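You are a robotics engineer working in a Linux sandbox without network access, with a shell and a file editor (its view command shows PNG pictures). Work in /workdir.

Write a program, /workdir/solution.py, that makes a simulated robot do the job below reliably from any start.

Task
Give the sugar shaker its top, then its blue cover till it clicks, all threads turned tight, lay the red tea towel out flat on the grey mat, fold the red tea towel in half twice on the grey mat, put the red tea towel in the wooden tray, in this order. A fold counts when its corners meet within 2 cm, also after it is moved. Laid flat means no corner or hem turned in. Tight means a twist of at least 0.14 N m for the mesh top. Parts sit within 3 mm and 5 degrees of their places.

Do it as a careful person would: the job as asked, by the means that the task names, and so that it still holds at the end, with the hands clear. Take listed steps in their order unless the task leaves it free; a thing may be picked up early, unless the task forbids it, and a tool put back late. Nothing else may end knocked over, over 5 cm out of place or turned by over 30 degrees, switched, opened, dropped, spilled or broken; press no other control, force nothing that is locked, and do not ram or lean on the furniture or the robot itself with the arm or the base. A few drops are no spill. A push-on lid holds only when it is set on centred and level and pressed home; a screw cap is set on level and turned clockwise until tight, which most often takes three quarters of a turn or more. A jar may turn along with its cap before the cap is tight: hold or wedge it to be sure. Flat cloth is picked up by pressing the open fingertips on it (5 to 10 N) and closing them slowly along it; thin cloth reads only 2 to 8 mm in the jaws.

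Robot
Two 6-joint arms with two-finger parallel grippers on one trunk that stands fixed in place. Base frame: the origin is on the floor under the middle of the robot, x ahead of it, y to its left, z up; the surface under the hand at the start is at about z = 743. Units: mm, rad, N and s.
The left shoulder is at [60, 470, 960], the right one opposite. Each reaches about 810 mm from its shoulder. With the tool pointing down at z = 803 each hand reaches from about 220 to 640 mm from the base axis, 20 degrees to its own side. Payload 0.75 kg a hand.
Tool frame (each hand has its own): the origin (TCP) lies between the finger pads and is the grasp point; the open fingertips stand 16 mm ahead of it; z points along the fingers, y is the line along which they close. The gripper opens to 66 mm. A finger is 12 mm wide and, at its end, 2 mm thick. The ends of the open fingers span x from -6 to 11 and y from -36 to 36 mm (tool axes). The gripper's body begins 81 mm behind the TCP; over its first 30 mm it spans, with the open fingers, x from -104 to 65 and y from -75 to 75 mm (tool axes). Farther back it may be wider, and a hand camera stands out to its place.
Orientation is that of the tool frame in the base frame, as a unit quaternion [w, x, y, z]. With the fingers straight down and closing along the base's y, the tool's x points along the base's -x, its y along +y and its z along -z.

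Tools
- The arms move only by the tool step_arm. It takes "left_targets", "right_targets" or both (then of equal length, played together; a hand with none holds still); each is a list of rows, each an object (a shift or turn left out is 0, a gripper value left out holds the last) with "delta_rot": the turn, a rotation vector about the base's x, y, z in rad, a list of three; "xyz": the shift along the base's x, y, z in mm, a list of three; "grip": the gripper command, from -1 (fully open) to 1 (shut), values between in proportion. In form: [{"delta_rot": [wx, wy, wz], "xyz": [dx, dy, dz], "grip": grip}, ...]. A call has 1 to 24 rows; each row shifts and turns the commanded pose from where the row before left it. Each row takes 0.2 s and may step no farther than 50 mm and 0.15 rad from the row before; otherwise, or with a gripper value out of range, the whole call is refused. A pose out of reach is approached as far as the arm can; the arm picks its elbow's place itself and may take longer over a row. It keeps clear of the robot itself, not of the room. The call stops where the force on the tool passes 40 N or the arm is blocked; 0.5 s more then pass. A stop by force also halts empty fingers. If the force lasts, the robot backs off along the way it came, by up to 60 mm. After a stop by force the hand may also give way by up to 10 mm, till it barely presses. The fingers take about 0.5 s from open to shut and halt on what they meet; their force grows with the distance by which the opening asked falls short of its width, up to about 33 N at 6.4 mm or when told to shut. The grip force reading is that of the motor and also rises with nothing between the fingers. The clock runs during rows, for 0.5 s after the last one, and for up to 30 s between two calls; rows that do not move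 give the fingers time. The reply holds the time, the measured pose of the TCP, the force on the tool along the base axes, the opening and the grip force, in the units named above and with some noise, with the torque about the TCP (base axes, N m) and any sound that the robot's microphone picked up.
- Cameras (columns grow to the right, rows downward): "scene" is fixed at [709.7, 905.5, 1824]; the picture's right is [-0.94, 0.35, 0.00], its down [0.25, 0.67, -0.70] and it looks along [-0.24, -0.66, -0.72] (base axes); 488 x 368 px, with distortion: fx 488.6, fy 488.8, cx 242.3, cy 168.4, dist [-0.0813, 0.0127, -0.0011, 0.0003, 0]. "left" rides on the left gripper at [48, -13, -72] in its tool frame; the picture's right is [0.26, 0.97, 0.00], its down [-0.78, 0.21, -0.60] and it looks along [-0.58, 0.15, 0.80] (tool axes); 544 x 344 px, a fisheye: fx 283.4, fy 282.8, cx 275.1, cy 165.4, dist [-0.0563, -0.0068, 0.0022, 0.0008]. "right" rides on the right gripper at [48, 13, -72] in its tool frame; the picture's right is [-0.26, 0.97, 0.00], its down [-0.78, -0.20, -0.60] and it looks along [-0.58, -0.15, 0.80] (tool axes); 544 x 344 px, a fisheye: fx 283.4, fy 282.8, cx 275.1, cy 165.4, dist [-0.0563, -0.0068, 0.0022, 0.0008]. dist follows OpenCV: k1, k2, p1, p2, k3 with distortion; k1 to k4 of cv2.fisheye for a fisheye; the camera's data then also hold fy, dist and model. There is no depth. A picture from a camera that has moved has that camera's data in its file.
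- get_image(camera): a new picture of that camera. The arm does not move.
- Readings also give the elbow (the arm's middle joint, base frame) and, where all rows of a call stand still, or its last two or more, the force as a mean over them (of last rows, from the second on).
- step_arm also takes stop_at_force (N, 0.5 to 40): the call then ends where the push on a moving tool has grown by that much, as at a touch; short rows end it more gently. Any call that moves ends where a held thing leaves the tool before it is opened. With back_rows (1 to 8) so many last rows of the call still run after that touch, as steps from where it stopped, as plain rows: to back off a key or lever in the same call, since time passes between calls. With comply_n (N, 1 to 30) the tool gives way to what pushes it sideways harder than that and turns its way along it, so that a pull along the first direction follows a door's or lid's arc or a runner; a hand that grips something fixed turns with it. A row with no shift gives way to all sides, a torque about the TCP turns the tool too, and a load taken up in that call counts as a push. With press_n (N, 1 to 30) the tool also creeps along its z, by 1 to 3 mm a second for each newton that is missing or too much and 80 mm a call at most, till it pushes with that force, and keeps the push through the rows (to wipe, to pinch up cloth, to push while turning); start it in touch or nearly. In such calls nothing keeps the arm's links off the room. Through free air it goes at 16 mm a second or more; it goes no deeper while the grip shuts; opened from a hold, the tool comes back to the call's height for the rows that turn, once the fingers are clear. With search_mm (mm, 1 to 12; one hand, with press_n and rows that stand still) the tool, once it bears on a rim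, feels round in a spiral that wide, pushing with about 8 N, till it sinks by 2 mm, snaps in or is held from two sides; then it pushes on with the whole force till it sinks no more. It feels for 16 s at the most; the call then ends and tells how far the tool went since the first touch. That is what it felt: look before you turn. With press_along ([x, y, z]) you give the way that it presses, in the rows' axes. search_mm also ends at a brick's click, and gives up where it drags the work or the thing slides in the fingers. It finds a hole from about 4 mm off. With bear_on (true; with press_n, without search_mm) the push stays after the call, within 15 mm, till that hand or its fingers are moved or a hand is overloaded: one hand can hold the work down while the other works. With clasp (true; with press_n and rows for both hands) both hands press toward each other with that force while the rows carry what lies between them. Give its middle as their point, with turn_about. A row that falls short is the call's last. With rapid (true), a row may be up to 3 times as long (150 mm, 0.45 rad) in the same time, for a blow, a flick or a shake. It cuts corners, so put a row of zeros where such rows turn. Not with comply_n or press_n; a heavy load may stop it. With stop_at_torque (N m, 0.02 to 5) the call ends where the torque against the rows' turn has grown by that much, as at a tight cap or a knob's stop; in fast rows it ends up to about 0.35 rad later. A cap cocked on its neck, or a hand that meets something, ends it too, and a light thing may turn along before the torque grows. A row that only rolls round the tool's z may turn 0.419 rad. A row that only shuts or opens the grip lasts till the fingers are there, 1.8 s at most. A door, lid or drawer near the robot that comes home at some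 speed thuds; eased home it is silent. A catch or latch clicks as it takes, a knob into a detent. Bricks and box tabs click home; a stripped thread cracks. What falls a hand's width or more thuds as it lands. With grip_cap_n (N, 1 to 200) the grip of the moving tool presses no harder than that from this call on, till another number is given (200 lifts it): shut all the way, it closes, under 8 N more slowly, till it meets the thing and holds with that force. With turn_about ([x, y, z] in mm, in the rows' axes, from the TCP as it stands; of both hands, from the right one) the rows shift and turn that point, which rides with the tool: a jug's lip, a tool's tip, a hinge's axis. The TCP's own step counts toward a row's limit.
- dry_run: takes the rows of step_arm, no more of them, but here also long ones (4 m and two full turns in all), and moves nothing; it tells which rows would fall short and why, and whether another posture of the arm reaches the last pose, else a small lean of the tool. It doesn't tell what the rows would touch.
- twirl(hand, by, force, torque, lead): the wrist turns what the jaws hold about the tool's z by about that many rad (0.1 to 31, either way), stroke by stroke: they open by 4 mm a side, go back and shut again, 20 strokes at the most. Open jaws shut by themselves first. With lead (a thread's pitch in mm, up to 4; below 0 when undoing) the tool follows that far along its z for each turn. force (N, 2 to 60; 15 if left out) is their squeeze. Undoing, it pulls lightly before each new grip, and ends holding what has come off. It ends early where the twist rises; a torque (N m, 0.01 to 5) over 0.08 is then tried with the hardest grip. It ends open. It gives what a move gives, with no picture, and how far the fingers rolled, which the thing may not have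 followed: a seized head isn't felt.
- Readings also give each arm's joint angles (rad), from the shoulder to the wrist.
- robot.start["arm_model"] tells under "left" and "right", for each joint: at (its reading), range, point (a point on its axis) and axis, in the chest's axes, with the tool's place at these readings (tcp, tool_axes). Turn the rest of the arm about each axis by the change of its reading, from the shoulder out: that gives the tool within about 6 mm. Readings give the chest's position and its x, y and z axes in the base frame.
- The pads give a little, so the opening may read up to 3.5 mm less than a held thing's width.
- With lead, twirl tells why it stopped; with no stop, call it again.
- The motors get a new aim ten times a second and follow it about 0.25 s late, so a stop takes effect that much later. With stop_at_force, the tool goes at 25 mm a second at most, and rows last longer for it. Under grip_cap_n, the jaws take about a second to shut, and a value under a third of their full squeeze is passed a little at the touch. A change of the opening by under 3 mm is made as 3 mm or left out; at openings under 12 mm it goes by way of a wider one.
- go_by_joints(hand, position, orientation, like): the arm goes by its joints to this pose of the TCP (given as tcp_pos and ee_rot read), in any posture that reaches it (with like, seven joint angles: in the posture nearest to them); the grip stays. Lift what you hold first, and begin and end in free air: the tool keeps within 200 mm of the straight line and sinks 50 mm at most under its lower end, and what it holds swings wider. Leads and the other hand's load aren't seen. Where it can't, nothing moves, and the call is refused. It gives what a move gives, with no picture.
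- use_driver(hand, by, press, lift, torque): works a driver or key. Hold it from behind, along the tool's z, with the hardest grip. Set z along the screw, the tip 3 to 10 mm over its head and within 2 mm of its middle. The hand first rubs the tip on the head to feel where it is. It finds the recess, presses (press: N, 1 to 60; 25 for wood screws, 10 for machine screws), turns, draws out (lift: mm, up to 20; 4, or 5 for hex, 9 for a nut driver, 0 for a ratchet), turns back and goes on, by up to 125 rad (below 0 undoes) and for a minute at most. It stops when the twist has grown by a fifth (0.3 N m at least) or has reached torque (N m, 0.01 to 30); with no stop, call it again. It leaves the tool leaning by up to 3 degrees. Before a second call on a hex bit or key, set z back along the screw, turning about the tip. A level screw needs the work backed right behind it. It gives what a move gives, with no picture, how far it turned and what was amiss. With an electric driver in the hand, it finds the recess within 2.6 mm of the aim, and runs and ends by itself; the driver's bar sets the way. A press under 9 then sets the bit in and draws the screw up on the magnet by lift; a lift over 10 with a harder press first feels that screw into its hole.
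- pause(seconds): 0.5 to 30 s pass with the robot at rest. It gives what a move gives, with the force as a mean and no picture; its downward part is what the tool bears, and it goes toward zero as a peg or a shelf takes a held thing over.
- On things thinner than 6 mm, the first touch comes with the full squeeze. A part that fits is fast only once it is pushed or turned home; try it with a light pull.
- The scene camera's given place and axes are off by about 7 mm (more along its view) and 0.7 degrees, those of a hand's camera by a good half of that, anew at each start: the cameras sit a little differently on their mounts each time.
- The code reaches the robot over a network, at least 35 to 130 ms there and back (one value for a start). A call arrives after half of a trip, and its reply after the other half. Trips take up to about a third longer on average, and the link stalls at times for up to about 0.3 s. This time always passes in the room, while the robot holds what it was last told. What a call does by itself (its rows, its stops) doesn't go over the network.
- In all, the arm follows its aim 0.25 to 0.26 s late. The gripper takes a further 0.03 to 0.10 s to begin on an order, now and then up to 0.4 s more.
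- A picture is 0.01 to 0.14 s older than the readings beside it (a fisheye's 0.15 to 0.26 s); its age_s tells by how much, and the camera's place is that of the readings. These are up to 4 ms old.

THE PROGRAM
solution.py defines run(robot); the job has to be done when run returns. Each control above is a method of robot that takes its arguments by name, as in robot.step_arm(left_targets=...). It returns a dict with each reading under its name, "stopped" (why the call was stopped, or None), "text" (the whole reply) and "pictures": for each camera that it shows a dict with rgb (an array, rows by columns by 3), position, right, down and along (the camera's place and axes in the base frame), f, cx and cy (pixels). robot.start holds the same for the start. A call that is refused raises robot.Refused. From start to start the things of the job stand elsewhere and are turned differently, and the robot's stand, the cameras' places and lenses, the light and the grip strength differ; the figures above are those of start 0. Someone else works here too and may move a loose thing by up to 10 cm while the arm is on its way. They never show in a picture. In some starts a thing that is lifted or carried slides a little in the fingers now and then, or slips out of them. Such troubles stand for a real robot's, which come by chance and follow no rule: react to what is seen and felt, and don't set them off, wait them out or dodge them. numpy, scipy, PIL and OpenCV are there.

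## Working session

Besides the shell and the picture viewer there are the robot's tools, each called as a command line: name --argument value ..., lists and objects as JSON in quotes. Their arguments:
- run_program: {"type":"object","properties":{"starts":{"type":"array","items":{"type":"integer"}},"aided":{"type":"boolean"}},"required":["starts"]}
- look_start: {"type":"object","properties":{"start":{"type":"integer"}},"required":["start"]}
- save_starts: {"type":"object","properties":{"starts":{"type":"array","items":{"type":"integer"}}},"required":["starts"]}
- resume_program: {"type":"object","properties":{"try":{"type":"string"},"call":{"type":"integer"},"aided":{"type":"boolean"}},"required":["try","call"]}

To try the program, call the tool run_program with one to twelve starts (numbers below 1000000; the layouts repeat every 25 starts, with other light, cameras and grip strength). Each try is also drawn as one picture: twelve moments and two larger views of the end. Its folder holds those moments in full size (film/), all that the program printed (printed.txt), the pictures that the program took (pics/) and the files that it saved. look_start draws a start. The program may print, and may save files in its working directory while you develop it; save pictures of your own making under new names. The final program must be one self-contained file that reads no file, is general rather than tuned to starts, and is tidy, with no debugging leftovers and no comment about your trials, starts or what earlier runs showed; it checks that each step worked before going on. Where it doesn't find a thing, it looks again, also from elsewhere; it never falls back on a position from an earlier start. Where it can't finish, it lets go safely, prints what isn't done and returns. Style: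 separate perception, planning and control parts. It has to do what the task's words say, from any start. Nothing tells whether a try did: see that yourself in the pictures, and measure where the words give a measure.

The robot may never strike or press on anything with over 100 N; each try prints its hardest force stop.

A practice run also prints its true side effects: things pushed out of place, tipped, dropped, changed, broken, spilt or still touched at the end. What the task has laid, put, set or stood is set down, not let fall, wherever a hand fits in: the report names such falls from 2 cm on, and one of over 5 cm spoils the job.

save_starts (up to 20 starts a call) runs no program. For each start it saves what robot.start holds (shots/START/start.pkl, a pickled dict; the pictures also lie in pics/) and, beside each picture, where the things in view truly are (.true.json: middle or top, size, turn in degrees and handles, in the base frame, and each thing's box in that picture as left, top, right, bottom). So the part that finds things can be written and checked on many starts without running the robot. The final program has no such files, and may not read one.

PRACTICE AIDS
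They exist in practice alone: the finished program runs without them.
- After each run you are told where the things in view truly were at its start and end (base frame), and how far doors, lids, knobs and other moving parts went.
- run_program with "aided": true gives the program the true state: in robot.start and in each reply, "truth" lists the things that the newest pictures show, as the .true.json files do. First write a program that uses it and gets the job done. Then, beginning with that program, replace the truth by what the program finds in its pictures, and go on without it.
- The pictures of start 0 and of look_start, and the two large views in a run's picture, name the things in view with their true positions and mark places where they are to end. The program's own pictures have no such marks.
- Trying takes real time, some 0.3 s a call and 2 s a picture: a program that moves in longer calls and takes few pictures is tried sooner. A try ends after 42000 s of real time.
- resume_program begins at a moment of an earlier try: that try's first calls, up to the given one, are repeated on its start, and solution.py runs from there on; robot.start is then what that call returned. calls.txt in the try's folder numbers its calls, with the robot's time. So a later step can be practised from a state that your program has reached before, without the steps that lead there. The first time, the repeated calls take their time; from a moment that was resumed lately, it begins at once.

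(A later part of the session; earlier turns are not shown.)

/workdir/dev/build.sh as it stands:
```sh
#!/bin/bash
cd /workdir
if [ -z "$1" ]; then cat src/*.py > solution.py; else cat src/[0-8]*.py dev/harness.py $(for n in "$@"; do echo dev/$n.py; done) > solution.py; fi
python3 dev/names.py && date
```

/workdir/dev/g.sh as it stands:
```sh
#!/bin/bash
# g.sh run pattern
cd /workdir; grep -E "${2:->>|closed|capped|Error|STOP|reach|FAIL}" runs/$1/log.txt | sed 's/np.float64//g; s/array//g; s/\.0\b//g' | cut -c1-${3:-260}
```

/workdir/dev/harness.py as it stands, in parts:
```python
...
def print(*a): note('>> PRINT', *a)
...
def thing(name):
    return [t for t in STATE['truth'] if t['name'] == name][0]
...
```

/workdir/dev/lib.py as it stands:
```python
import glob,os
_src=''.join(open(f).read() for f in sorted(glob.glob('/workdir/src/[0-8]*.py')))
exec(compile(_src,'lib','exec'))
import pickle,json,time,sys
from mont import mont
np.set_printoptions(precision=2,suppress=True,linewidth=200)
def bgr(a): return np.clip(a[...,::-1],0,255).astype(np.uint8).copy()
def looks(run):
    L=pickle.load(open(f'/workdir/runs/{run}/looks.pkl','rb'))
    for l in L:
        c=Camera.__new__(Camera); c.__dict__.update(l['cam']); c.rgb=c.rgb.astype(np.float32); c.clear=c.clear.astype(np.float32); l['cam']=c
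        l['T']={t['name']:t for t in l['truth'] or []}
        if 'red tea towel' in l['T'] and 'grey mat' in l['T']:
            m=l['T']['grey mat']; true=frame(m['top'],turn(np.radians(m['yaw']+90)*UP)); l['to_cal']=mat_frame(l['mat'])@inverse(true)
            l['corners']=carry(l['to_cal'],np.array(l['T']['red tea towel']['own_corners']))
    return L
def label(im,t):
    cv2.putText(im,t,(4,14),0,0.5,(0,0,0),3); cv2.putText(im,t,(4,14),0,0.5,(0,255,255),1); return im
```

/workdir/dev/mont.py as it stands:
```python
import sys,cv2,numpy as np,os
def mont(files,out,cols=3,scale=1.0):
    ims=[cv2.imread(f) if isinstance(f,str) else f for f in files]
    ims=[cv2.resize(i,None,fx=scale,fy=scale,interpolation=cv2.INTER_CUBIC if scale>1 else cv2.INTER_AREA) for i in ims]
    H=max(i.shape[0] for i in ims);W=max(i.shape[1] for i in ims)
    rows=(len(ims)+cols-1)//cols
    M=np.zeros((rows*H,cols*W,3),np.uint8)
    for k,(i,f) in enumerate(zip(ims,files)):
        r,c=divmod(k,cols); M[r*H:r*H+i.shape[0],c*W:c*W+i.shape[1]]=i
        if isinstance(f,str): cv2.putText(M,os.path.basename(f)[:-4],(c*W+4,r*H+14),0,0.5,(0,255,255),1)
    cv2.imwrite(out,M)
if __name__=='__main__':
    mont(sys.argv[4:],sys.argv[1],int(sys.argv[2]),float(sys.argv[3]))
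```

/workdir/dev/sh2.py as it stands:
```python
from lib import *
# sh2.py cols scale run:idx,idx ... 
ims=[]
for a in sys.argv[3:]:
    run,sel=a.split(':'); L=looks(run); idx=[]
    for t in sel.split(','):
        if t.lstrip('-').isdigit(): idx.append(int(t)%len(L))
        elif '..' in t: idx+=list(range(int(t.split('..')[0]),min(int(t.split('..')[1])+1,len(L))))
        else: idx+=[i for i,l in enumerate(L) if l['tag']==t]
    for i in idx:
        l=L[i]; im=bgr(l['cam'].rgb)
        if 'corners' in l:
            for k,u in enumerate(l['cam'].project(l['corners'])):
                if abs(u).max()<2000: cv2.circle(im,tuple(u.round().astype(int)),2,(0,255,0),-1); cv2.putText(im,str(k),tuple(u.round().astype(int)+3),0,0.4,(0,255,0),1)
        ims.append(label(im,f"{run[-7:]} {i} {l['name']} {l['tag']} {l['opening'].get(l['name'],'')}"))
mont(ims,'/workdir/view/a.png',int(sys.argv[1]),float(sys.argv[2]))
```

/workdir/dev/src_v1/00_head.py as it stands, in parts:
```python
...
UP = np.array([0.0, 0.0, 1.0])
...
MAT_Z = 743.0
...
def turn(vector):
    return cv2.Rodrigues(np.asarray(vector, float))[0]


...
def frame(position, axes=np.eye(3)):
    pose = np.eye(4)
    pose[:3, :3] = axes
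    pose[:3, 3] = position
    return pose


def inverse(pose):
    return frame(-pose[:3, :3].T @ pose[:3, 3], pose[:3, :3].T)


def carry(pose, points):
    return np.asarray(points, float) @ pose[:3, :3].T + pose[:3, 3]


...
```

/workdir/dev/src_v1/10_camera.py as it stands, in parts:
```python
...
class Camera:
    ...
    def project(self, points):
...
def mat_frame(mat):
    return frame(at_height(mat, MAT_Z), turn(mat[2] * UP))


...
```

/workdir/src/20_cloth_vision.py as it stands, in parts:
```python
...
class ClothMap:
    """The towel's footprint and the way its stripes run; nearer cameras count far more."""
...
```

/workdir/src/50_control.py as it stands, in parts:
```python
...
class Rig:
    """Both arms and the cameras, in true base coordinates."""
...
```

run_program --starts '[0,1,2,3,4,5,6,7]' --aided true

```text
start 0: the program ran to its end; ended at 38 s after 31 calls; force stops 0; side effects: none; picture: runs/035_start0/film.png
truly, at the start (base frame, mm): shaker can middle [610.0, -385.0, 781.0], turned -101.0 degrees; mesh top middle [704.0, -457.0, 750.0], turned -82.0 degrees; blue cover middle [725.0, 241.0, 746.0], turned -55.0 degrees; red tea towel middle [428.0, 341.0, 762.0], its own corners [[390.0, 315.0, 742.0], [424.0, 227.0, 741.0], [496.0, 242.0, 770.0], [512.0, 443.0, 741.0]], 26% lying open; grey mat top [443.0, -60.0, 743.0], turned -90.0 degrees; linen tray top [399.0, -454.0, 745.0], turned -86.0 degrees; wooden tray middle [399.0, -454.0, 752.0], turned -86.0 degrees
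truly, at the end (base frame, mm): shaker can middle [610.0, -385.0, 781.0], turned -101.0 degrees; mesh top middle [704.0, -457.0, 750.0], turned -82.0 degrees; blue cover middle [725.0, 241.0, 746.0], turned -55.0 degrees; red tea towel middle [428.0, 341.0, 762.0], its own corners [[390.0, 315.0, 742.0], [424.0, 227.0, 741.0], [496.0, 242.0, 770.0], [512.0, 443.0, 741.0]], 26% lying open; grey mat top [443.0, -60.0, 743.0], turned -90.0 degrees; linen tray top [399.0, -454.0, 745.0], turned -86.0 degrees; wooden tray middle [399.0, -454.0, 752.0], turned -86.0 degrees
EXC NameError("name 'variant' is not defined")

start 1: the program ran to its end; ended at 36 s after 31 calls; force stops 0; side effects: none; picture: runs/035_start1/film.png
truly, at the start (base frame, mm): shaker can middle [684.0, -273.0, 781.0], turned -67.0 degrees; mesh top middle [651.0, -395.0, 750.0], turned -125.0 degrees; blue cover middle [712.0, 243.0, 746.0], turned -71.0 degrees; red tea towel middle [428.0, 441.0, 762.0], its own corners [[390.0, 416.0, 742.0], [424.0, 328.0, 741.0], [496.0, 342.0, 770.0], [512.0, 543.0, 741.0]], 26% lying open; grey mat top [443.0, 40.0, 743.0], turned -90.0 degrees; linen tray top [411.0, -356.0, 745.0], turned -89.0 degrees; tea towel middle [68.0, 1048.0, 913.0], its own corners [[-46.0, 881.0, 911.0], [-41.0, 883.0, 913.0], [-43.0, 890.0, 914.0], [-42.0, 894.0, 916.0]], 26% lying open; wooden tray middle [411.0, -356.0, 752.0], turned -89.0 degrees
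truly, at the end (base frame, mm): shaker can middle [684.0, -273.0, 781.0], turned -67.0 degrees; mesh top middle [651.0, -395.0, 750.0], turned -125.0 degrees; blue cover middle [712.0, 243.0, 746.0], turned -71.0 degrees; red tea towel middle [428.0, 441.0, 762.0], its own corners [[390.0, 416.0, 742.0], [424.0, 328.0, 741.0], [496.0, 342.0, 770.0], [512.0, 543.0, 741.0]], 26% lying open; grey mat top [443.0, 40.0, 743.0], turned -90.0 degrees; linen tray top [411.0, -356.0, 745.0], turned -89.0 degrees; wooden tray middle [411.0, -356.0, 752.0], turned -89.0 degrees
EXC NameError("name 'variant' is not defined")

start 2: the program ran to its end; ended at 37 s after 31 calls; force stops 0; side effects: none; picture: runs/035_start2/film.png
truly, at the start (base frame, mm): shaker can middle [715.0, -313.0, 781.0], turned -80.0 degrees; mesh top middle [632.0, -450.0, 750.0], turned -73.0 degrees; blue cover middle [704.0, 202.0, 746.0], turned -128.0 degrees; red tea towel middle [428.0, 341.0, 762.0], its own corners [[390.0, 315.0, 742.0], [424.0, 227.0, 741.0], [496.0, 242.0, 770.0], [512.0, 443.0, 741.0]], 26% lying open; grey mat top [443.0, -60.0, 743.0], turned -90.0 degrees; linen tray top [414.0, -475.0, 745.0], turned -89.0 degrees; wooden tray middle [414.0, -475.0, 752.0], turned -89.0 degrees; tea towel middle [68.0, 948.0, 913.0], its own corners [[-46.0, 781.0, 911.0], [-41.0, 783.0, 913.0], [-42.0, 790.0, 914.0], [-42.0, 794.0, 916.0]], 26% lying open
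truly, at the end (base frame, mm): shaker can middle [715.0, -313.0, 781.0], turned -80.0 degrees; mesh top middle [632.0, -450.0, 750.0], turned -73.0 degrees; blue cover middle [704.0, 202.0, 746.0], turned -128.0 degrees; red tea towel middle [428.0, 341.0, 762.0], its own corners [[390.0, 315.0, 742.0], [424.0, 227.0, 741.0], [496.0, 242.0, 770.0], [512.0, 443.0, 741.0]], 26% lying open; grey mat top [443.0, -60.0, 743.0], turned -90.0 degrees; linen tray top [414.0, -475.0, 745.0], turned -89.0 degrees; wooden tray middle [414.0, -475.0, 752.0], turned -89.0 degrees
EXC NameError("name 'variant' is not defined")

start 3: the program ran to its end; ended at 36 s after 31 calls; force stops 0; side effects: none; picture: runs/035_start3/film.png
truly, at the start (base frame, mm): shaker can middle [628.0, -389.0, 781.0], turned -90.0 degrees; mesh top middle [660.0, -480.0, 750.0], turned -121.0 degrees; blue cover middle [703.0, 241.0, 746.0], turned -70.0 degrees; red tea towel middle [428.0, 341.0, 762.0], its own corners [[390.0, 315.0, 742.0], [424.0, 227.0, 741.0], [496.0, 242.0, 770.0], [512.0, 443.0, 741.0]], 26% lying open; grey mat top [443.0, -60.0, 743.0], turned -90.0 degrees; linen tray top [422.0, -446.0, 745.0], turned -89.0 degrees; tea towel middle [68.0, 948.0, 913.0], its own corners [[-46.0, 781.0, 911.0], [-41.0, 783.0, 913.0], [-42.0, 790.0, 914.0], [-42.0, 794.0, 916.0]], 26% lying open; wooden tray middle [422.0, -446.0, 752.0], turned -89.0 degrees
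truly, at the end (base frame, mm): shaker can middle [628.0, -389.0, 781.0], turned -90.0 degrees; mesh top middle [660.0, -480.0, 750.0], turned -121.0 degrees; blue cover middle [703.0, 241.0, 746.0], turned -70.0 degrees; red tea towel middle [428.0, 341.0, 762.0], its own corners [[390.0, 315.0, 742.0], [424.0, 227.0, 741.0], [496.0, 242.0, 770.0], [512.0, 443.0, 741.0]], 26% lying open; grey mat top [443.0, -60.0, 743.0], turned -90.0 degrees; linen tray top [422.0, -446.0, 745.0], turned -89.0 degrees; wooden tray middle [422.0, -446.0, 752.0], turned -89.0 degrees
EXC NameError("name 'variant' is not defined")

start 4: the program ran to its end; ended at 38 s after 31 calls; force stops 0; side effects: none; picture: runs/035_start4/film.png
truly, at the start (base frame, mm): shaker can middle [657.0, -384.0, 781.0], turned -100.0 degrees; mesh top middle [618.0, -460.0, 750.0], turned -96.0 degrees; blue cover middle [580.0, 264.0, 746.0], turned -94.0 degrees; red tea towel middle [428.0, 341.0, 762.0], its own corners [[390.0, 315.0, 742.0], [424.0, 227.0, 741.0], [496.0, 242.0, 770.0], [512.0, 443.0, 741.0]], 26% lying open; grey mat top [443.0, -60.0, 743.0], turned -90.0 degrees; linen tray top [414.0, -473.0, 745.0], turned -92.0 degrees; wooden tray middle [414.0, -473.0, 752.0], turned -92.0 degrees
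truly, at the end (base frame, mm): shaker can middle [657.0, -384.0, 781.0], turned -100.0 degrees; mesh top middle [618.0, -460.0, 750.0], turned -96.0 degrees; blue cover middle [580.0, 264.0, 746.0], turned -94.0 degrees; red tea towel middle [428.0, 341.0, 762.0], its own corners [[390.0, 315.0, 742.0], [424.0, 227.0, 741.0], [496.0, 242.0, 770.0], [512.0, 443.0, 741.0]], 26% lying open; grey mat top [443.0, -60.0, 743.0], turned -90.0 degrees; linen tray top [414.0, -473.0, 745.0], turned -92.0 degrees; wooden tray middle [414.0, -473.0, 752.0], turned -92.0 degrees
EXC NameError("name 'variant' is not defined")

start 5: the program ran to its end; ended at 37 s after 31 calls; force stops 0; side effects: none; picture: runs/035_start5/film.png
truly, at the start (base frame, mm): shaker can middle [658.0, -365.0, 781.0], turned -97.0 degrees; mesh top middle [626.0, -483.0, 750.0], turned -113.0 degrees; blue cover middle [661.0, 194.0, 746.0], turned -85.0 degrees; red tea towel middle [428.0, 341.0, 762.0], its own corners [[390.0, 316.0, 742.0], [424.0, 228.0, 741.0], [496.0, 242.0, 770.0], [512.0, 443.0, 741.0]], 26% lying open; grey mat top [443.0, -60.0, 743.0], turned -90.0 degrees; linen tray top [414.0, -457.0, 745.0], turned -94.0 degrees; tea towel middle [68.0, 948.0, 913.0], its own corners [[-46.0, 781.0, 911.0], [-41.0, 783.0, 913.0], [-42.0, 790.0, 914.0], [-42.0, 794.0, 916.0]], 26% lying open; wooden tray middle [414.0, -457.0, 752.0], turned -94.0 degrees
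truly, at the end (base frame, mm): shaker can middle [658.0, -365.0, 781.0], turned -97.0 degrees; mesh top middle [626.0, -483.0, 750.0], turned -113.0 degrees; blue cover middle [661.0, 194.0, 746.0], turned -85.0 degrees; red tea towel middle [428.0, 341.0, 762.0], its own corners [[390.0, 316.0, 742.0], [424.0, 228.0, 741.0], [496.0, 242.0, 770.0], [512.0, 443.0, 741.0]], 26% lying open; grey mat top [443.0, -60.0, 743.0], turned -90.0 degrees; linen tray top [414.0, -457.0, 745.0], turned -94.0 degrees; wooden tray middle [414.0, -457.0, 752.0], turned -94.0 degrees
EXC NameError("name 'variant' is not defined")

start 6: the program ran to its end; ended at 38 s after 31 calls; force stops 0; side effects: none; picture: runs/035_start6/film.png
truly, at the start (base frame, mm): shaker can middle [650.0, -357.0, 781.0], turned -68.0 degrees; mesh top middle [637.0, -458.0, 750.0], turned -71.0 degrees; blue cover middle [563.0, 267.0, 746.0], turned -122.0 degrees; red tea towel middle [428.0, 341.0, 762.0], its own corners [[390.0, 315.0, 742.0], [424.0, 227.0, 741.0], [496.0, 242.0, 770.0], [512.0, 443.0, 741.0]], 26% lying open; grey mat top [443.0, -60.0, 743.0], turned -90.0 degrees; linen tray top [409.0, -456.0, 745.0], turned -93.0 degrees; wooden tray middle [409.0, -456.0, 752.0], turned -93.0 degrees
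truly, at the end (base frame, mm): shaker can middle [650.0, -357.0, 781.0], turned -68.0 degrees; mesh top middle [637.0, -458.0, 750.0], turned -71.0 degrees; blue cover middle [563.0, 267.0, 746.0], turned -122.0 degrees; red tea towel middle [428.0, 341.0, 762.0], its own corners [[390.0, 315.0, 742.0], [424.0, 227.0, 741.0], [496.0, 242.0, 770.0], [512.0, 443.0, 741.0]], 26% lying open; grey mat top [443.0, -60.0, 743.0], turned -90.0 degrees; linen tray top [409.0, -456.0, 745.0], turned -93.0 degrees; wooden tray middle [409.0, -456.0, 752.0], turned -93.0 degrees
EXC NameError("name 'variant' is not defined")

start 7: the program ran to its end; ended at 39 s after 31 calls; force stops 0; side effects: none; picture: runs/035_start7/film.png
truly, at the start (base frame, mm): shaker can middle [717.0, -346.0, 781.0], turned -123.0 degrees; mesh top middle [654.0, -431.0, 750.0], turned -84.0 degrees; blue cover middle [570.0, 299.0, 746.0], turned -76.0 degrees; red tea towel middle [428.0, 341.0, 762.0], its own corners [[390.0, 315.0, 742.0], [424.0, 227.0, 741.0], [496.0, 242.0, 770.0], [512.0, 443.0, 741.0]], 26% lying open; grey mat top [443.0, -60.0, 743.0], turned -90.0 degrees; linen tray top [402.0, -469.0, 745.0], turned -86.0 degrees; wooden tray middle [402.0, -469.0, 752.0], turned -86.0 degrees
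truly, at the end (base frame, mm): shaker can middle [717.0, -346.0, 781.0], turned -123.0 degrees; mesh top middle [654.0, -431.0, 750.0], turned -84.0 degrees; blue cover middle [570.0, 299.0, 746.0], turned -76.0 degrees; red tea towel middle [428.0, 341.0, 762.0], its own corners [[390.0, 315.0, 742.0], [424.0, 227.0, 741.0], [496.0, 242.0, 770.0], [512.0, 443.0, 741.0]], 26% lying open; grey mat top [443.0, -60.0, 743.0], turned -90.0 degrees; linen tray top [402.0, -469.0, 745.0], turned -86.0 degrees; wooden tray middle [402.0, -469.0, 752.0], turned -86.0 degrees
EXC NameError("name 'variant' is not defined")
```

```bash
cd /workdir && cat >> dev/harness.py <<'EOF'
def variant():
    import re
    return int(re.search(r'start(\d+)', os.getcwd()).group(1))
RIG = []
def to_cal(points):
    m = thing('grey mat'); true = frame(m['top'], turn(np.radians(m['yaw'] + 90) * UP))
    return carry(mat_frame(RIG[-1].calibration.mat) @ inverse(true), points)
_init = Rig.__init__
def _kept(self, robot): _init(self, robot); RIG.append(self)
Rig.__init__ = _kept
EOF
tail -22 dev/harness.py | head -12; cat dev/names.py; dev/build.sh hooks x5; cd dev; cat > k5.py <<'EOF'
from lib import *
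L=looks('035_start0'); print([(l['name'],l['tag']) for l in L])
ims=[]
for run in ('035_start0','035_start1'):
  L=looks(run); t=time.time(); m=ClothMap([l['cam'] for l in L[1:3]],MAT_Z+10); print(time.time()-t,m.area,m.centre)
  for l in L[1:3]:
    im=bgr(l['cam'].rgb)
    for u in l['cam'].project(np.c_[m.outline,np.full(len(m.outline),753)]): cv2.circle(im,tuple(u.round().astype(int)),0,(0,255,0),-1)
    ims.append(im)
mont(ims,'/workdir/view/a.png',4,0.7)
EOF
python3 k5.py
```

```text
    for a in rig.arms.values():
        _, axes, points = a.chain.links(a.joints)
        a.lead = np.clip(-np.array([0.008, 0.0125, 0.009, 0, 0.02, 0]) * np.r_[np.cross(axes[:3], points[4] - points[:3]) @ a.force / 1000, axes[3:] @ a.moment], -0.025, 0.025)
    save_cal(rig)
    return rig
def run(robot):
    try:
        experiment(Spy(robot))
    except BaseException as e:
        note(traceback.format_exc()); sys.stdout.write('EXC ' + repr(e)[:200] + '\n')
    finally:
        pickle.dump(LOOKS, open('looks.pkl', 'wb'))
import symtable,builtins,sys
src=open('/workdir/solution.py').read(); t=symtable.symtable(src,'s','exec')
top={s.get_name() for s in t.get_symbols() if s.is_assigned() or s.is_imported() or s.is_namespace()}
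def walk(b):
    for s in b.get_symbols():
        if s.is_global() and s.is_referenced() and s.get_name() not in top and not hasattr(builtins,s.get_name()): print('UNDEFINED',b.get_name(),s.get_name())
    for c in b.get_children(): walk(c)
walk(t)
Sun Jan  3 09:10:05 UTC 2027
[('scene', 'find_towel'), ('left', 'lift_heap'), ('left', 'lift_heap')]
0.15377235412597656 28037.25 [444.73 351.79]
0.12124896049499512 27438.75 [434.22 461.19]
```

View /workdir/view/a.png

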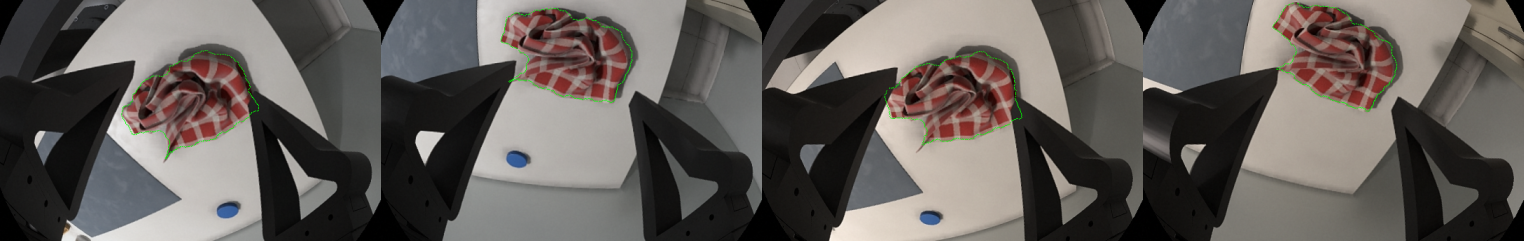

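run_program --starts '[0,1,2,3,4,5,6,7]' --aided true

```text
start 0: the program ran to its end; ended at 133 s after 87 calls; force stops 0; side effects: red towel is still touched; picture: runs/036_start0/film.png
truly, at the start (base frame, mm): shaker can middle [610.0, -385.0, 781.0], turned -101.0 degrees; mesh top middle [704.0, -457.0, 750.0], turned -82.0 degrees; blue cover middle [725.0, 241.0, 746.0], turned -55.0 degrees; red tea towel middle [428.0, 341.0, 762.0], its own corners [[390.0, 315.0, 742.0], [424.0, 227.0, 741.0], [496.0, 242.0, 770.0], [512.0, 443.0, 741.0]], 26% lying open; grey mat top [443.0, -60.0, 743.0], turned -90.0 degrees; linen tray top [399.0, -454.0, 745.0], turned -86.0 degrees; wooden tray middle [399.0, -454.0, 752.0], turned -86.0 degrees
truly, at the end (base frame, mm): shaker can middle [610.0, -385.0, 781.0], turned -101.0 degrees; mesh top middle [704.0, -457.0, 750.0], turned -82.0 degrees; blue cover middle [725.0, 241.0, 746.0], turned -55.0 degrees; red tea towel middle [391.0, 28.0, 1065.0], its own corners [[324.0, -10.0, 835.0], [411.0, 3.0, 903.0], [410.0, -16.0, 1315.0], [470.0, 43.0, 1096.0]], 10% lying open; grey mat top [443.0, -60.0, 743.0], turned -90.0 degrees; linen tray top [399.0, -454.0, 745.0], turned -86.0 degrees; wooden tray middle [399.0, -454.0, 752.0], turned -86.0 degrees
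EXC Failure("the hanging towel's lowest corner was not seen")

start 1: the program ran to its end; ended at 241 s after 146 calls; force stops 0; side effects: red towel is still touched; picture: runs/036_start1/film.png
truly, at the start (base frame, mm): shaker can middle [684.0, -273.0, 781.0], turned -67.0 degrees; mesh top middle [651.0, -395.0, 750.0], turned -125.0 degrees; blue cover middle [712.0, 243.0, 746.0], turned -71.0 degrees; red tea towel middle [428.0, 441.0, 762.0], its own corners [[390.0, 416.0, 742.0], [424.0, 328.0, 741.0], [496.0, 342.0, 770.0], [512.0, 543.0, 741.0]], 26% lying open; grey mat top [443.0, 40.0, 743.0], turned -90.0 degrees; linen tray top [411.0, -356.0, 745.0], turned -89.0 degrees; tea towel middle [68.0, 1048.0, 913.0], its own corners [[-46.0, 881.0, 911.0], [-41.0, 883.0, 913.0], [-43.0, 890.0, 914.0], [-42.0, 894.0, 916.0]], 26% lying open; wooden tray middle [411.0, -356.0, 752.0], turned -89.0 degrees
truly, at the end (base frame, mm): shaker can middle [684.0, -273.0, 781.0], turned -67.0 degrees; mesh top middle [651.0, -395.0, 750.0], turned -125.0 degrees; blue cover middle [712.0, 243.0, 746.0], turned -71.0 degrees; red tea towel middle [383.0, -10.0, 1062.0], its own corners [[444.0, 69.0, 916.0], [303.0, -5.0, 830.0], [430.0, 19.0, 1077.0], [382.0, 6.0, 1320.0]], 18% lying open; grey mat top [443.0, 40.0, 743.0], turned -90.0 degrees; linen tray top [411.0, -356.0, 745.0], turned -89.0 degrees
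EXC Failure('no two opposite corners of the towel were caught')

start 2: the program ran to its end; ended at 116 s after 81 calls; force stops 0; side effects: red towel is still touched; picture: runs/036_start2/film.png
truly, at the start (base frame, mm): shaker can middle [715.0, -313.0, 781.0], turned -80.0 degrees; mesh top middle [632.0, -450.0, 750.0], turned -73.0 degrees; blue cover middle [704.0, 202.0, 746.0], turned -128.0 degrees; red tea towel middle [428.0, 341.0, 762.0], its own corners [[390.0, 315.0, 742.0], [424.0, 227.0, 741.0], [496.0, 242.0, 770.0], [512.0, 443.0, 741.0]], 26% lying open; grey mat top [443.0, -60.0, 743.0], turned -90.0 degrees; linen tray top [414.0, -475.0, 745.0], turned -89.0 degrees; wooden tray middle [414.0, -475.0, 752.0], turned -89.0 degrees; tea towel middle [68.0, 948.0, 913.0], its own corners [[-46.0, 781.0, 911.0], [-41.0, 783.0, 913.0], [-42.0, 790.0, 914.0], [-42.0, 794.0, 916.0]], 26% lying open
truly, at the end (base frame, mm): shaker can middle [715.0, -313.0, 781.0], turned -80.0 degrees; mesh top middle [632.0, -450.0, 750.0], turned -73.0 degrees; blue cover middle [704.0, 202.0, 746.0], turned -128.0 degrees; red tea towel middle [397.0, 6.0, 1062.0], its own corners [[397.0, -34.0, 1313.0], [355.0, -51.0, 1030.0], [359.0, -16.0, 830.0], [391.0, -20.0, 939.0]], 10% lying open; grey mat top [443.0, -60.0, 743.0], turned -90.0 degrees; linen tray top [414.0, -475.0, 745.0], turned -89.0 degrees
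EXC Failure("the hanging towel's lowest corner was missed")

start 3: the program ran to its end; ended at 232 s after 146 calls; force stops 0; side effects: red towel is still touched; picture: runs/036_start3/film.png
truly, at the start (base frame, mm): shaker can middle [628.0, -389.0, 781.0], turned -90.0 degrees; mesh top middle [660.0, -480.0, 750.0], turned -121.0 degrees; blue cover middle [703.0, 241.0, 746.0], turned -70.0 degrees; red tea towel middle [428.0, 341.0, 762.0], its own corners [[390.0, 315.0, 742.0], [424.0, 227.0, 741.0], [496.0, 242.0, 770.0], [512.0, 443.0, 741.0]], 26% lying open; grey mat top [443.0, -60.0, 743.0], turned -90.0 degrees; linen tray top [422.0, -446.0, 745.0], turned -89.0 degrees; tea towel middle [68.0, 948.0, 913.0], its own corners [[-46.0, 781.0, 911.0], [-41.0, 783.0, 913.0], [-42.0, 790.0, 914.0], [-42.0, 794.0, 916.0]], 26% lying open; wooden tray middle [422.0, -446.0, 752.0], turned -89.0 degrees
truly, at the end (base frame, mm): shaker can middle [628.0, -389.0, 781.0], turned -90.0 degrees; mesh top middle [660.0, -480.0, 750.0], turned -121.0 degrees; blue cover middle [703.0, 241.0, 746.0], turned -70.0 degrees; red tea towel middle [400.0, 4.0, 1058.0], its own corners [[336.0, -6.0, 930.0], [438.0, 7.0, 824.0], [428.0, 109.0, 1050.0], [380.0, 11.0, 1315.0]], 13% lying open; grey mat top [443.0, -60.0, 743.0], turned -90.0 degrees; linen tray top [422.0, -446.0, 745.0], turned -89.0 degrees
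EXC Failure('no two opposite corners of the towel were caught')

start 4: the program ran to its end; ended at 240 s after 147 calls; force stops 0; side effects: red towel is still touched; picture: runs/036_start4/film.png
truly, at the start (base frame, mm): shaker can middle [657.0, -384.0, 781.0], turned -100.0 degrees; mesh top middle [618.0, -460.0, 750.0], turned -96.0 degrees; blue cover middle [580.0, 264.0, 746.0], turned -94.0 degrees; red tea towel middle [428.0, 341.0, 762.0], its own corners [[390.0, 315.0, 742.0], [424.0, 227.0, 741.0], [496.0, 242.0, 770.0], [512.0, 443.0, 741.0]], 26% lying open; grey mat top [443.0, -60.0, 743.0], turned -90.0 degrees; linen tray top [414.0, -473.0, 745.0], turned -92.0 degrees; wooden tray middle [414.0, -473.0, 752.0], turned -92.0 degrees
truly, at the end (base frame, mm): shaker can middle [657.0, -384.0, 781.0], turned -100.0 degrees; mesh top middle [618.0, -460.0, 750.0], turned -96.0 degrees; blue cover middle [580.0, 264.0, 746.0], turned -94.0 degrees; red tea towel middle [401.0, -8.0, 1066.0], its own corners [[393.0, -18.0, 1333.0], [431.0, -36.0, 1066.0], [342.0, -22.0, 829.0], [468.0, -46.0, 935.0]], 11% lying open; grey mat top [443.0, -60.0, 743.0], turned -90.0 degrees; linen tray top [414.0, -473.0, 745.0], turned -92.0 degrees
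EXC Failure('the towel slipped out of the fingers')

start 5: the program ran to its end; ended at 237 s after 148 calls; force stops 0; side effects: red towel is still touched; picture: runs/036_start5/film.png
truly, at the start (base frame, mm): shaker can middle [658.0, -365.0, 781.0], turned -97.0 degrees; mesh top middle [626.0, -483.0, 750.0], turned -113.0 degrees; blue cover middle [661.0, 194.0, 746.0], turned -85.0 degrees; red tea towel middle [428.0, 341.0, 762.0], its own corners [[390.0, 316.0, 742.0], [424.0, 228.0, 741.0], [496.0, 242.0, 770.0], [512.0, 443.0, 741.0]], 26% lying open; grey mat top [443.0, -60.0, 743.0], turned -90.0 degrees; linen tray top [414.0, -457.0, 745.0], turned -94.0 degrees; tea towel middle [68.0, 948.0, 913.0], its own corners [[-46.0, 781.0, 911.0], [-41.0, 783.0, 913.0], [-42.0, 790.0, 914.0], [-42.0, 794.0, 916.0]], 26% lying open; wooden tray middle [414.0, -457.0, 752.0], turned -94.0 degrees
truly, at the end (base frame, mm): shaker can middle [658.0, -365.0, 781.0], turned -97.0 degrees; mesh top middle [626.0, -483.0, 750.0], turned -113.0 degrees; blue cover middle [661.0, 194.0, 746.0], turned -85.0 degrees; red tea towel middle [399.0, -6.0, 1070.0], its own corners [[454.0, 29.0, 945.0], [362.0, -21.0, 837.0], [435.0, -37.0, 1052.0], [382.0, 6.0, 1315.0]], 15% lying open; grey mat top [443.0, -60.0, 743.0], turned -90.0 degrees; linen tray top [414.0, -457.0, 745.0], turned -94.0 degrees
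EXC Failure('no two opposite corners of the towel were caught')

start 6: the program ran to its end; ended at 166 s after 102 calls; force stops 0; side effects: red towel is still touched; picture: runs/036_start6/film.png
truly, at the start (base frame, mm): shaker can middle [650.0, -357.0, 781.0], turned -68.0 degrees; mesh top middle [637.0, -458.0, 750.0], turned -71.0 degrees; blue cover middle [563.0, 267.0, 746.0], turned -122.0 degrees; red tea towel middle [428.0, 341.0, 762.0], its own corners [[390.0, 315.0, 742.0], [424.0, 227.0, 741.0], [496.0, 242.0, 770.0], [512.0, 443.0, 741.0]], 26% lying open; grey mat top [443.0, -60.0, 743.0], turned -90.0 degrees; linen tray top [409.0, -456.0, 745.0], turned -93.0 degrees; wooden tray middle [409.0, -456.0, 752.0], turned -93.0 degrees
truly, at the end (base frame, mm): shaker can middle [650.0, -357.0, 781.0], turned -68.0 degrees; mesh top middle [637.0, -458.0, 750.0], turned -71.0 degrees; blue cover middle [563.0, 267.0, 746.0], turned -122.0 degrees; red tea towel middle [398.0, 18.0, 1066.0], its own corners [[448.0, 44.0, 840.0], [319.0, 59.0, 945.0], [408.0, -33.0, 1301.0], [429.0, -16.0, 1027.0]], 9% lying open; grey mat top [443.0, -60.0, 743.0], turned -90.0 degrees; linen tray top [409.0, -456.0, 745.0], turned -93.0 degrees
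EXC Failure("the hanging towel's lowest corner was missed")

start 7: the program ran to its end; ended at 248 s after 146 calls; force stops 0; side effects: red towel is still touched; picture: runs/036_start7/film.png
truly, at the start (base frame, mm): shaker can middle [717.0, -346.0, 781.0], turned -123.0 degrees; mesh top middle [654.0, -431.0, 750.0], turned -84.0 degrees; blue cover middle [570.0, 299.0, 746.0], turned -76.0 degrees; red tea towel middle [428.0, 341.0, 762.0], its own corners [[390.0, 315.0, 742.0], [424.0, 227.0, 741.0], [496.0, 242.0, 770.0], [512.0, 443.0, 741.0]], 26% lying open; grey mat top [443.0, -60.0, 743.0], turned -90.0 degrees; linen tray top [402.0, -469.0, 745.0], turned -86.0 degrees; wooden tray middle [402.0, -469.0, 752.0], turned -86.0 degrees
truly, at the end (base frame, mm): shaker can middle [717.0, -346.0, 781.0], turned -123.0 degrees; mesh top middle [654.0, -431.0, 750.0], turned -84.0 degrees; red tea towel middle [386.0, -1.0, 1064.0], its own corners [[429.0, 65.0, 946.0], [317.0, -47.0, 836.0], [418.0, 112.0, 1062.0], [388.0, 9.0, 1327.0]], 16% lying open; grey mat top [443.0, -60.0, 743.0], turned -90.0 degrees; linen tray top [402.0, -469.0, 745.0], turned -86.0 degrees
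EXC Failure('no two opposite corners of the towel were caught')
```

```bash
cd /workdir && for s in 0 1 2 4 6; do echo s$s; dev/g.sh 036_start$s ">>" 170; done; grep -B3 -A3 "press_n': 2" runs/036_start1/log.txt | grep -v look | cut -c1-250 | head -12
```

```text
s0
[39 51s] >> < pinch aim [([445, 352, 745])] lean [0] l:w4.3 tip[446 351 743] c0@77
[53 74s] >> < catch_lowest_corner span 332 l:w3.1 tip[ 392    0 1309] c2@71 r:w1.6 tip[436   3 998] c0@27
[71 102s] >> < catch_lowest_corner span 476 l:w1.6 tip[417   2 852] c2@25 r:w1.6 tip[ 389    0 1310] c0@23
[76 113s] >> < tauten 370 l:w1.6 tip[ 395  188 1093] c2@26 r:w1.6 tip[ 390 -180 1103] c0@20
[87 133s] >> < catch_lowest_corner FAILED the hanging towel's lowest corner was not seen
s1
[39 50s] >> < pinch aim [([397, 394, 745])] lean [0] l:w5.6 tip[398 394 748] c0@30
[53 73s] >> < catch_lowest_corner span 273 l:w4.8 tip[ 390    0 1309] c1@56 r:w2 tip[ 399   58 1057] c3@28
[71 102s] >> < catch_lowest_corner span 474 l:w1.6 tip[350  17 856] c1@20 r:w2 tip[ 390    0 1310] c3@24
[76 114s] >> < tauten 372 l:w1.6 tip[ 396  188 1093] c1@20 r:w2 tip[ 389 -183 1102] c3@19
[93 142s] >> < catch_lowest_corner span 477 l:w1.6 tip[ 393    1 1309] c1@19 r:w1.6 tip[428  38 855] c3@36
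[98 153s] >> < tauten 373 l:w1.6 tip[ 390  193 1093] c1@15 r:w1.6 tip[ 393 -179 1103] c3@34
[115 178s] >> < catch_lowest_corner span 433 l:w1.6 tip[347  15 900] c1@46 r:w1.6 tip[ 390    0 1310] c3@36
[120 189s] >> < tauten 343 l:w1.6 tip[ 395  174 1088] c1@45 r:w1.6 tip[ 389 -168 1102] c3@30
[137 220s] >> < catch_lowest_corner span 458 l:w1.6 tip[ 391    0 1310] c1@45 r:w2 tip[442  65 875] c3@25
[142 231s] >> < tauten 357 l:w1.6 tip[ 390  187 1092] c1@43 r:w2 tip[ 391 -169 1103] c3@23
s2
[39 50s] >> < pinch aim [([439, 354, 745])] lean [0] l:w3.8 tip[440 353 742] c0@75
[53 73s] >> < catch_lowest_corner span 307 l:w3.5 tip[ 392    0 1308] c2@66 r:w1.7 tip[ 342   58 1026] c0@30
[81 116s] >> < catch_lowest_corner FAILED the hanging towel's lowest corner was missed
s4
[40 52s] >> < pinch aim [([440, 352, 745])] lean [0] l:w4.4 tip[441 350 744] c0@78
[54 75s] >> < catch_lowest_corner span 294 l:w4.2 tip[ 390    0 1309] c2@61 r:w1.8 tip[ 338   47 1040] c0@25
[72 104s] >> < catch_lowest_corner span 474 l:w2 tip[448 -30 857] c2@25 r:w1.5 tip[ 391    0 1308] c0@22
[77 115s] >> < tauten 373 l:w2 tip[ 393  191 1108] c2@25 r:w1.5 tip[ 387 -182 1106] c0@21
[94 140s] >> < catch_lowest_corner span 469 l:w2 tip[ 392    0 1309] c2@21 r:w2 tip[434  -3 861] c0@27
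[99 151s] >> < tauten 367 l:w2 tip[ 391  191 1093] c2@21 r:w2 tip[ 390 -175 1104] c0@25
[116 181s] >> < catch_lowest_corner span 469 l:w3.1 tip[415  -5 859] c2@31 r:w2 tip[ 392    0 1307] c0@23
[121 192s] >> < tauten 371 l:w3.1 tip[ 396  188 1094] c2@31 r:w2 tip[ 387 -181 1105] c0@19
[138 219s] >> < catch_lowest_corner span 476 l:w2.9 tip[ 392    2 1307] c2@32 r:w1.8 tip[388  39 855] c0@30
[143 230s] >> < tauten 368 l:w3.1 tip[ 390  191 1093] c2@33 r:w1.5 tip[ 393 -176 1099] c0@31
s6
[39 61s] >> < pinch aim [([438, 355, 745])] lean [0] l:w2.2 tip[443 351 744] c0@74
[53 86s] >> < catch_lowest_corner span 335 l:w2.2 tip[ 391    1 1309] c2@33 r:w1.3 tip[374  -1 994] c0@14
[71 117s] >> < catch_lowest_corner span 484 l:w1.3 tip[446  -8 850] c2@35 r:w1.3 tip[ 391   -1 1311] c0@12
[76 128s] >> < tauten 379 l:w1.3 tip[ 391  194 1105] c2@35 r:w1.3 tip[ 388 -184 1101] c0@12
[102 166s] >> < catch_lowest_corner FAILED the hanging towel's lowest corner was missed
[71 102s] >> < catch_lowest_corner span 474 l:w1.6 tip[350  17 856] c1@20 r:w2.0 tip[ 390    0 1310] c3@24
[72 108s]    . step_arm  [24, 24] 23.6s l p[387.4, 153.6, 1097.2] F[-6.4, 4.6, -4.2] M[-0.13, -0.08, 0.06] w1.6 g29.4 r p[386.2, -181.8, 1127.5] F[-7.2, -4.7, -4.9] M[0.13, -0.07, -0.08] w2.0 g30.3 
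[73 110s]    . step_arm  [3, 3] 5.5s l p[391.9, 165.7, 1118.9] F[-7.2, 3.9, -5.8] M[-0.16, -0.15, 0.06] w1.6 g30.9 r p[386.7, -195.1, 1115.9] F[-7.4, -4.4, -6.9] M[0.16, -0.07, -0.07] w2.0 g29.6 
[74 113s]    . step_arm {'press_n': 2.0, 'press_along': [0.006597581429724752, 0.999978193436795, -0.00029080949460265197]} [12] 9.6s l p[397.5, 178.1, 1108.9] F[7.0, -5.2, 4.4] M[0.11, 0.05, 0.06] w1.6 g29.6 
[75 114s]    . pause {'seconds': 0.5} [] 3.2s l p[397.5, 178.1, 1108.9] F[8.5, -5.9, 4.4] M[0.13, 0.06, 0.06] w1.6 g30.1 r p[386.8, -195.2, 1115.7] F[-7.4, -5.5, -5.9] M[0.17, -0.1, -0.07] w2.0 g30.1 
[76 114s] >> < tauten 372 l:w1.6 tip[ 396  188 1093] c1@20 r:w2.0 tip[ 389 -183 1102] c3@19
--
[93 142s] >> < catch_lowest_corner span 477 l:w1.6 tip[ 393    1 1309] c1@19 r:w1.6 tip[428  38 855] c3@36
[94 148s]    . step_arm  [24, 24] 26.3s l p[386.7, 152.5, 1139.9] F[-6.3, 4.3, -4.9] M[-0.17, -0.03, 0.11] w1.6 g30.3 r p[394.8, -163.4, 1079.8] F[0.4, 0.3, -3.8] M[0.12, -0.04, 0.03] w1.6 g29.8 
[95 149s]    . step_arm  [5, 5] 7.6s l p[388.6, 171.4, 1119.6] F[-6.5, 4.7, -4.4] M[-0.16, -0.06, 0.08] w1.6 g29.7 r p[390.1, -191.8, 1115.7] F[-0.5, -0.7, -5.2] M[0.15, -0.1, 0.04] w1.6 g29.9 
[96 152s]    . step_arm {'press_n': 2.0, 'press_along': [-0.013063881281375018, 0.9999131430813659, 0.001743932054302752]} [12] 12.6s l p[391.4, 182.6, 1109.2] F[7.8, -6.5, 4.8] M[0.17, 0.12, 0.03] w1.6 g29.9 
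[97 153s]    . pause {'seconds': 0.5} [] 5.8s l p[391.4, 182.6, 1109.2] F[8.0, -6.6, 5.4] M[0.2, 0.16, 0.03] w1.6 g30.0 r p[390.1, -191.9, 1116.0] F[0.0, -0.3, -3.5] M[0.11, -0.11, 0.01] w1.6 g30.3 
```

```bash
cd /workdir/dev && for s in 0 2 6; do grep "look" ../runs/036_start$s/log.txt | awk '{printf "%s:%s:%s ", $4,$5,$6}'; echo; done; python3 sh2.py 4 0.72 036_start0:-3,-2,-1 036_start2:-6,-5,-4,-3,-2,-1 036_start6:-3,-2,-1
```

```text
0:scene:find_towel 1:left:lift_heap 2:left:lift_heap 3:scene:truth 4:right:sight 5:right:sight 6:right:sight 7:right:sight 8:scene:truth 9:left:sight 10:left:sight 11:left:sight 12:left:sight 13:scene:truth 14:scene:truth 15:right:sight 16:right:sight 17:right:sight 
0:scene:find_towel 1:left:lift_heap 2:left:lift_heap 3:scene:truth 4:right:sight 5:right:sight 6:right:sight 7:right:sight 8:scene:truth 9:left:sight 10:left:sight 11:left:sight 12:left:sight 13:left:sight 14:left:sight 
0:scene:find_towel 1:left:lift_heap 2:left:lift_heap 3:scene:truth 4:right:sight 5:right:sight 6:right:sight 7:right:sight 8:scene:truth 9:left:sight 10:left:sight 11:left:sight 12:left:sight 13:scene:truth 14:scene:truth 15:right:sight 16:right:sight 17:right:sight 18:right:sight 19:right:sight 20:right:sight 
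```

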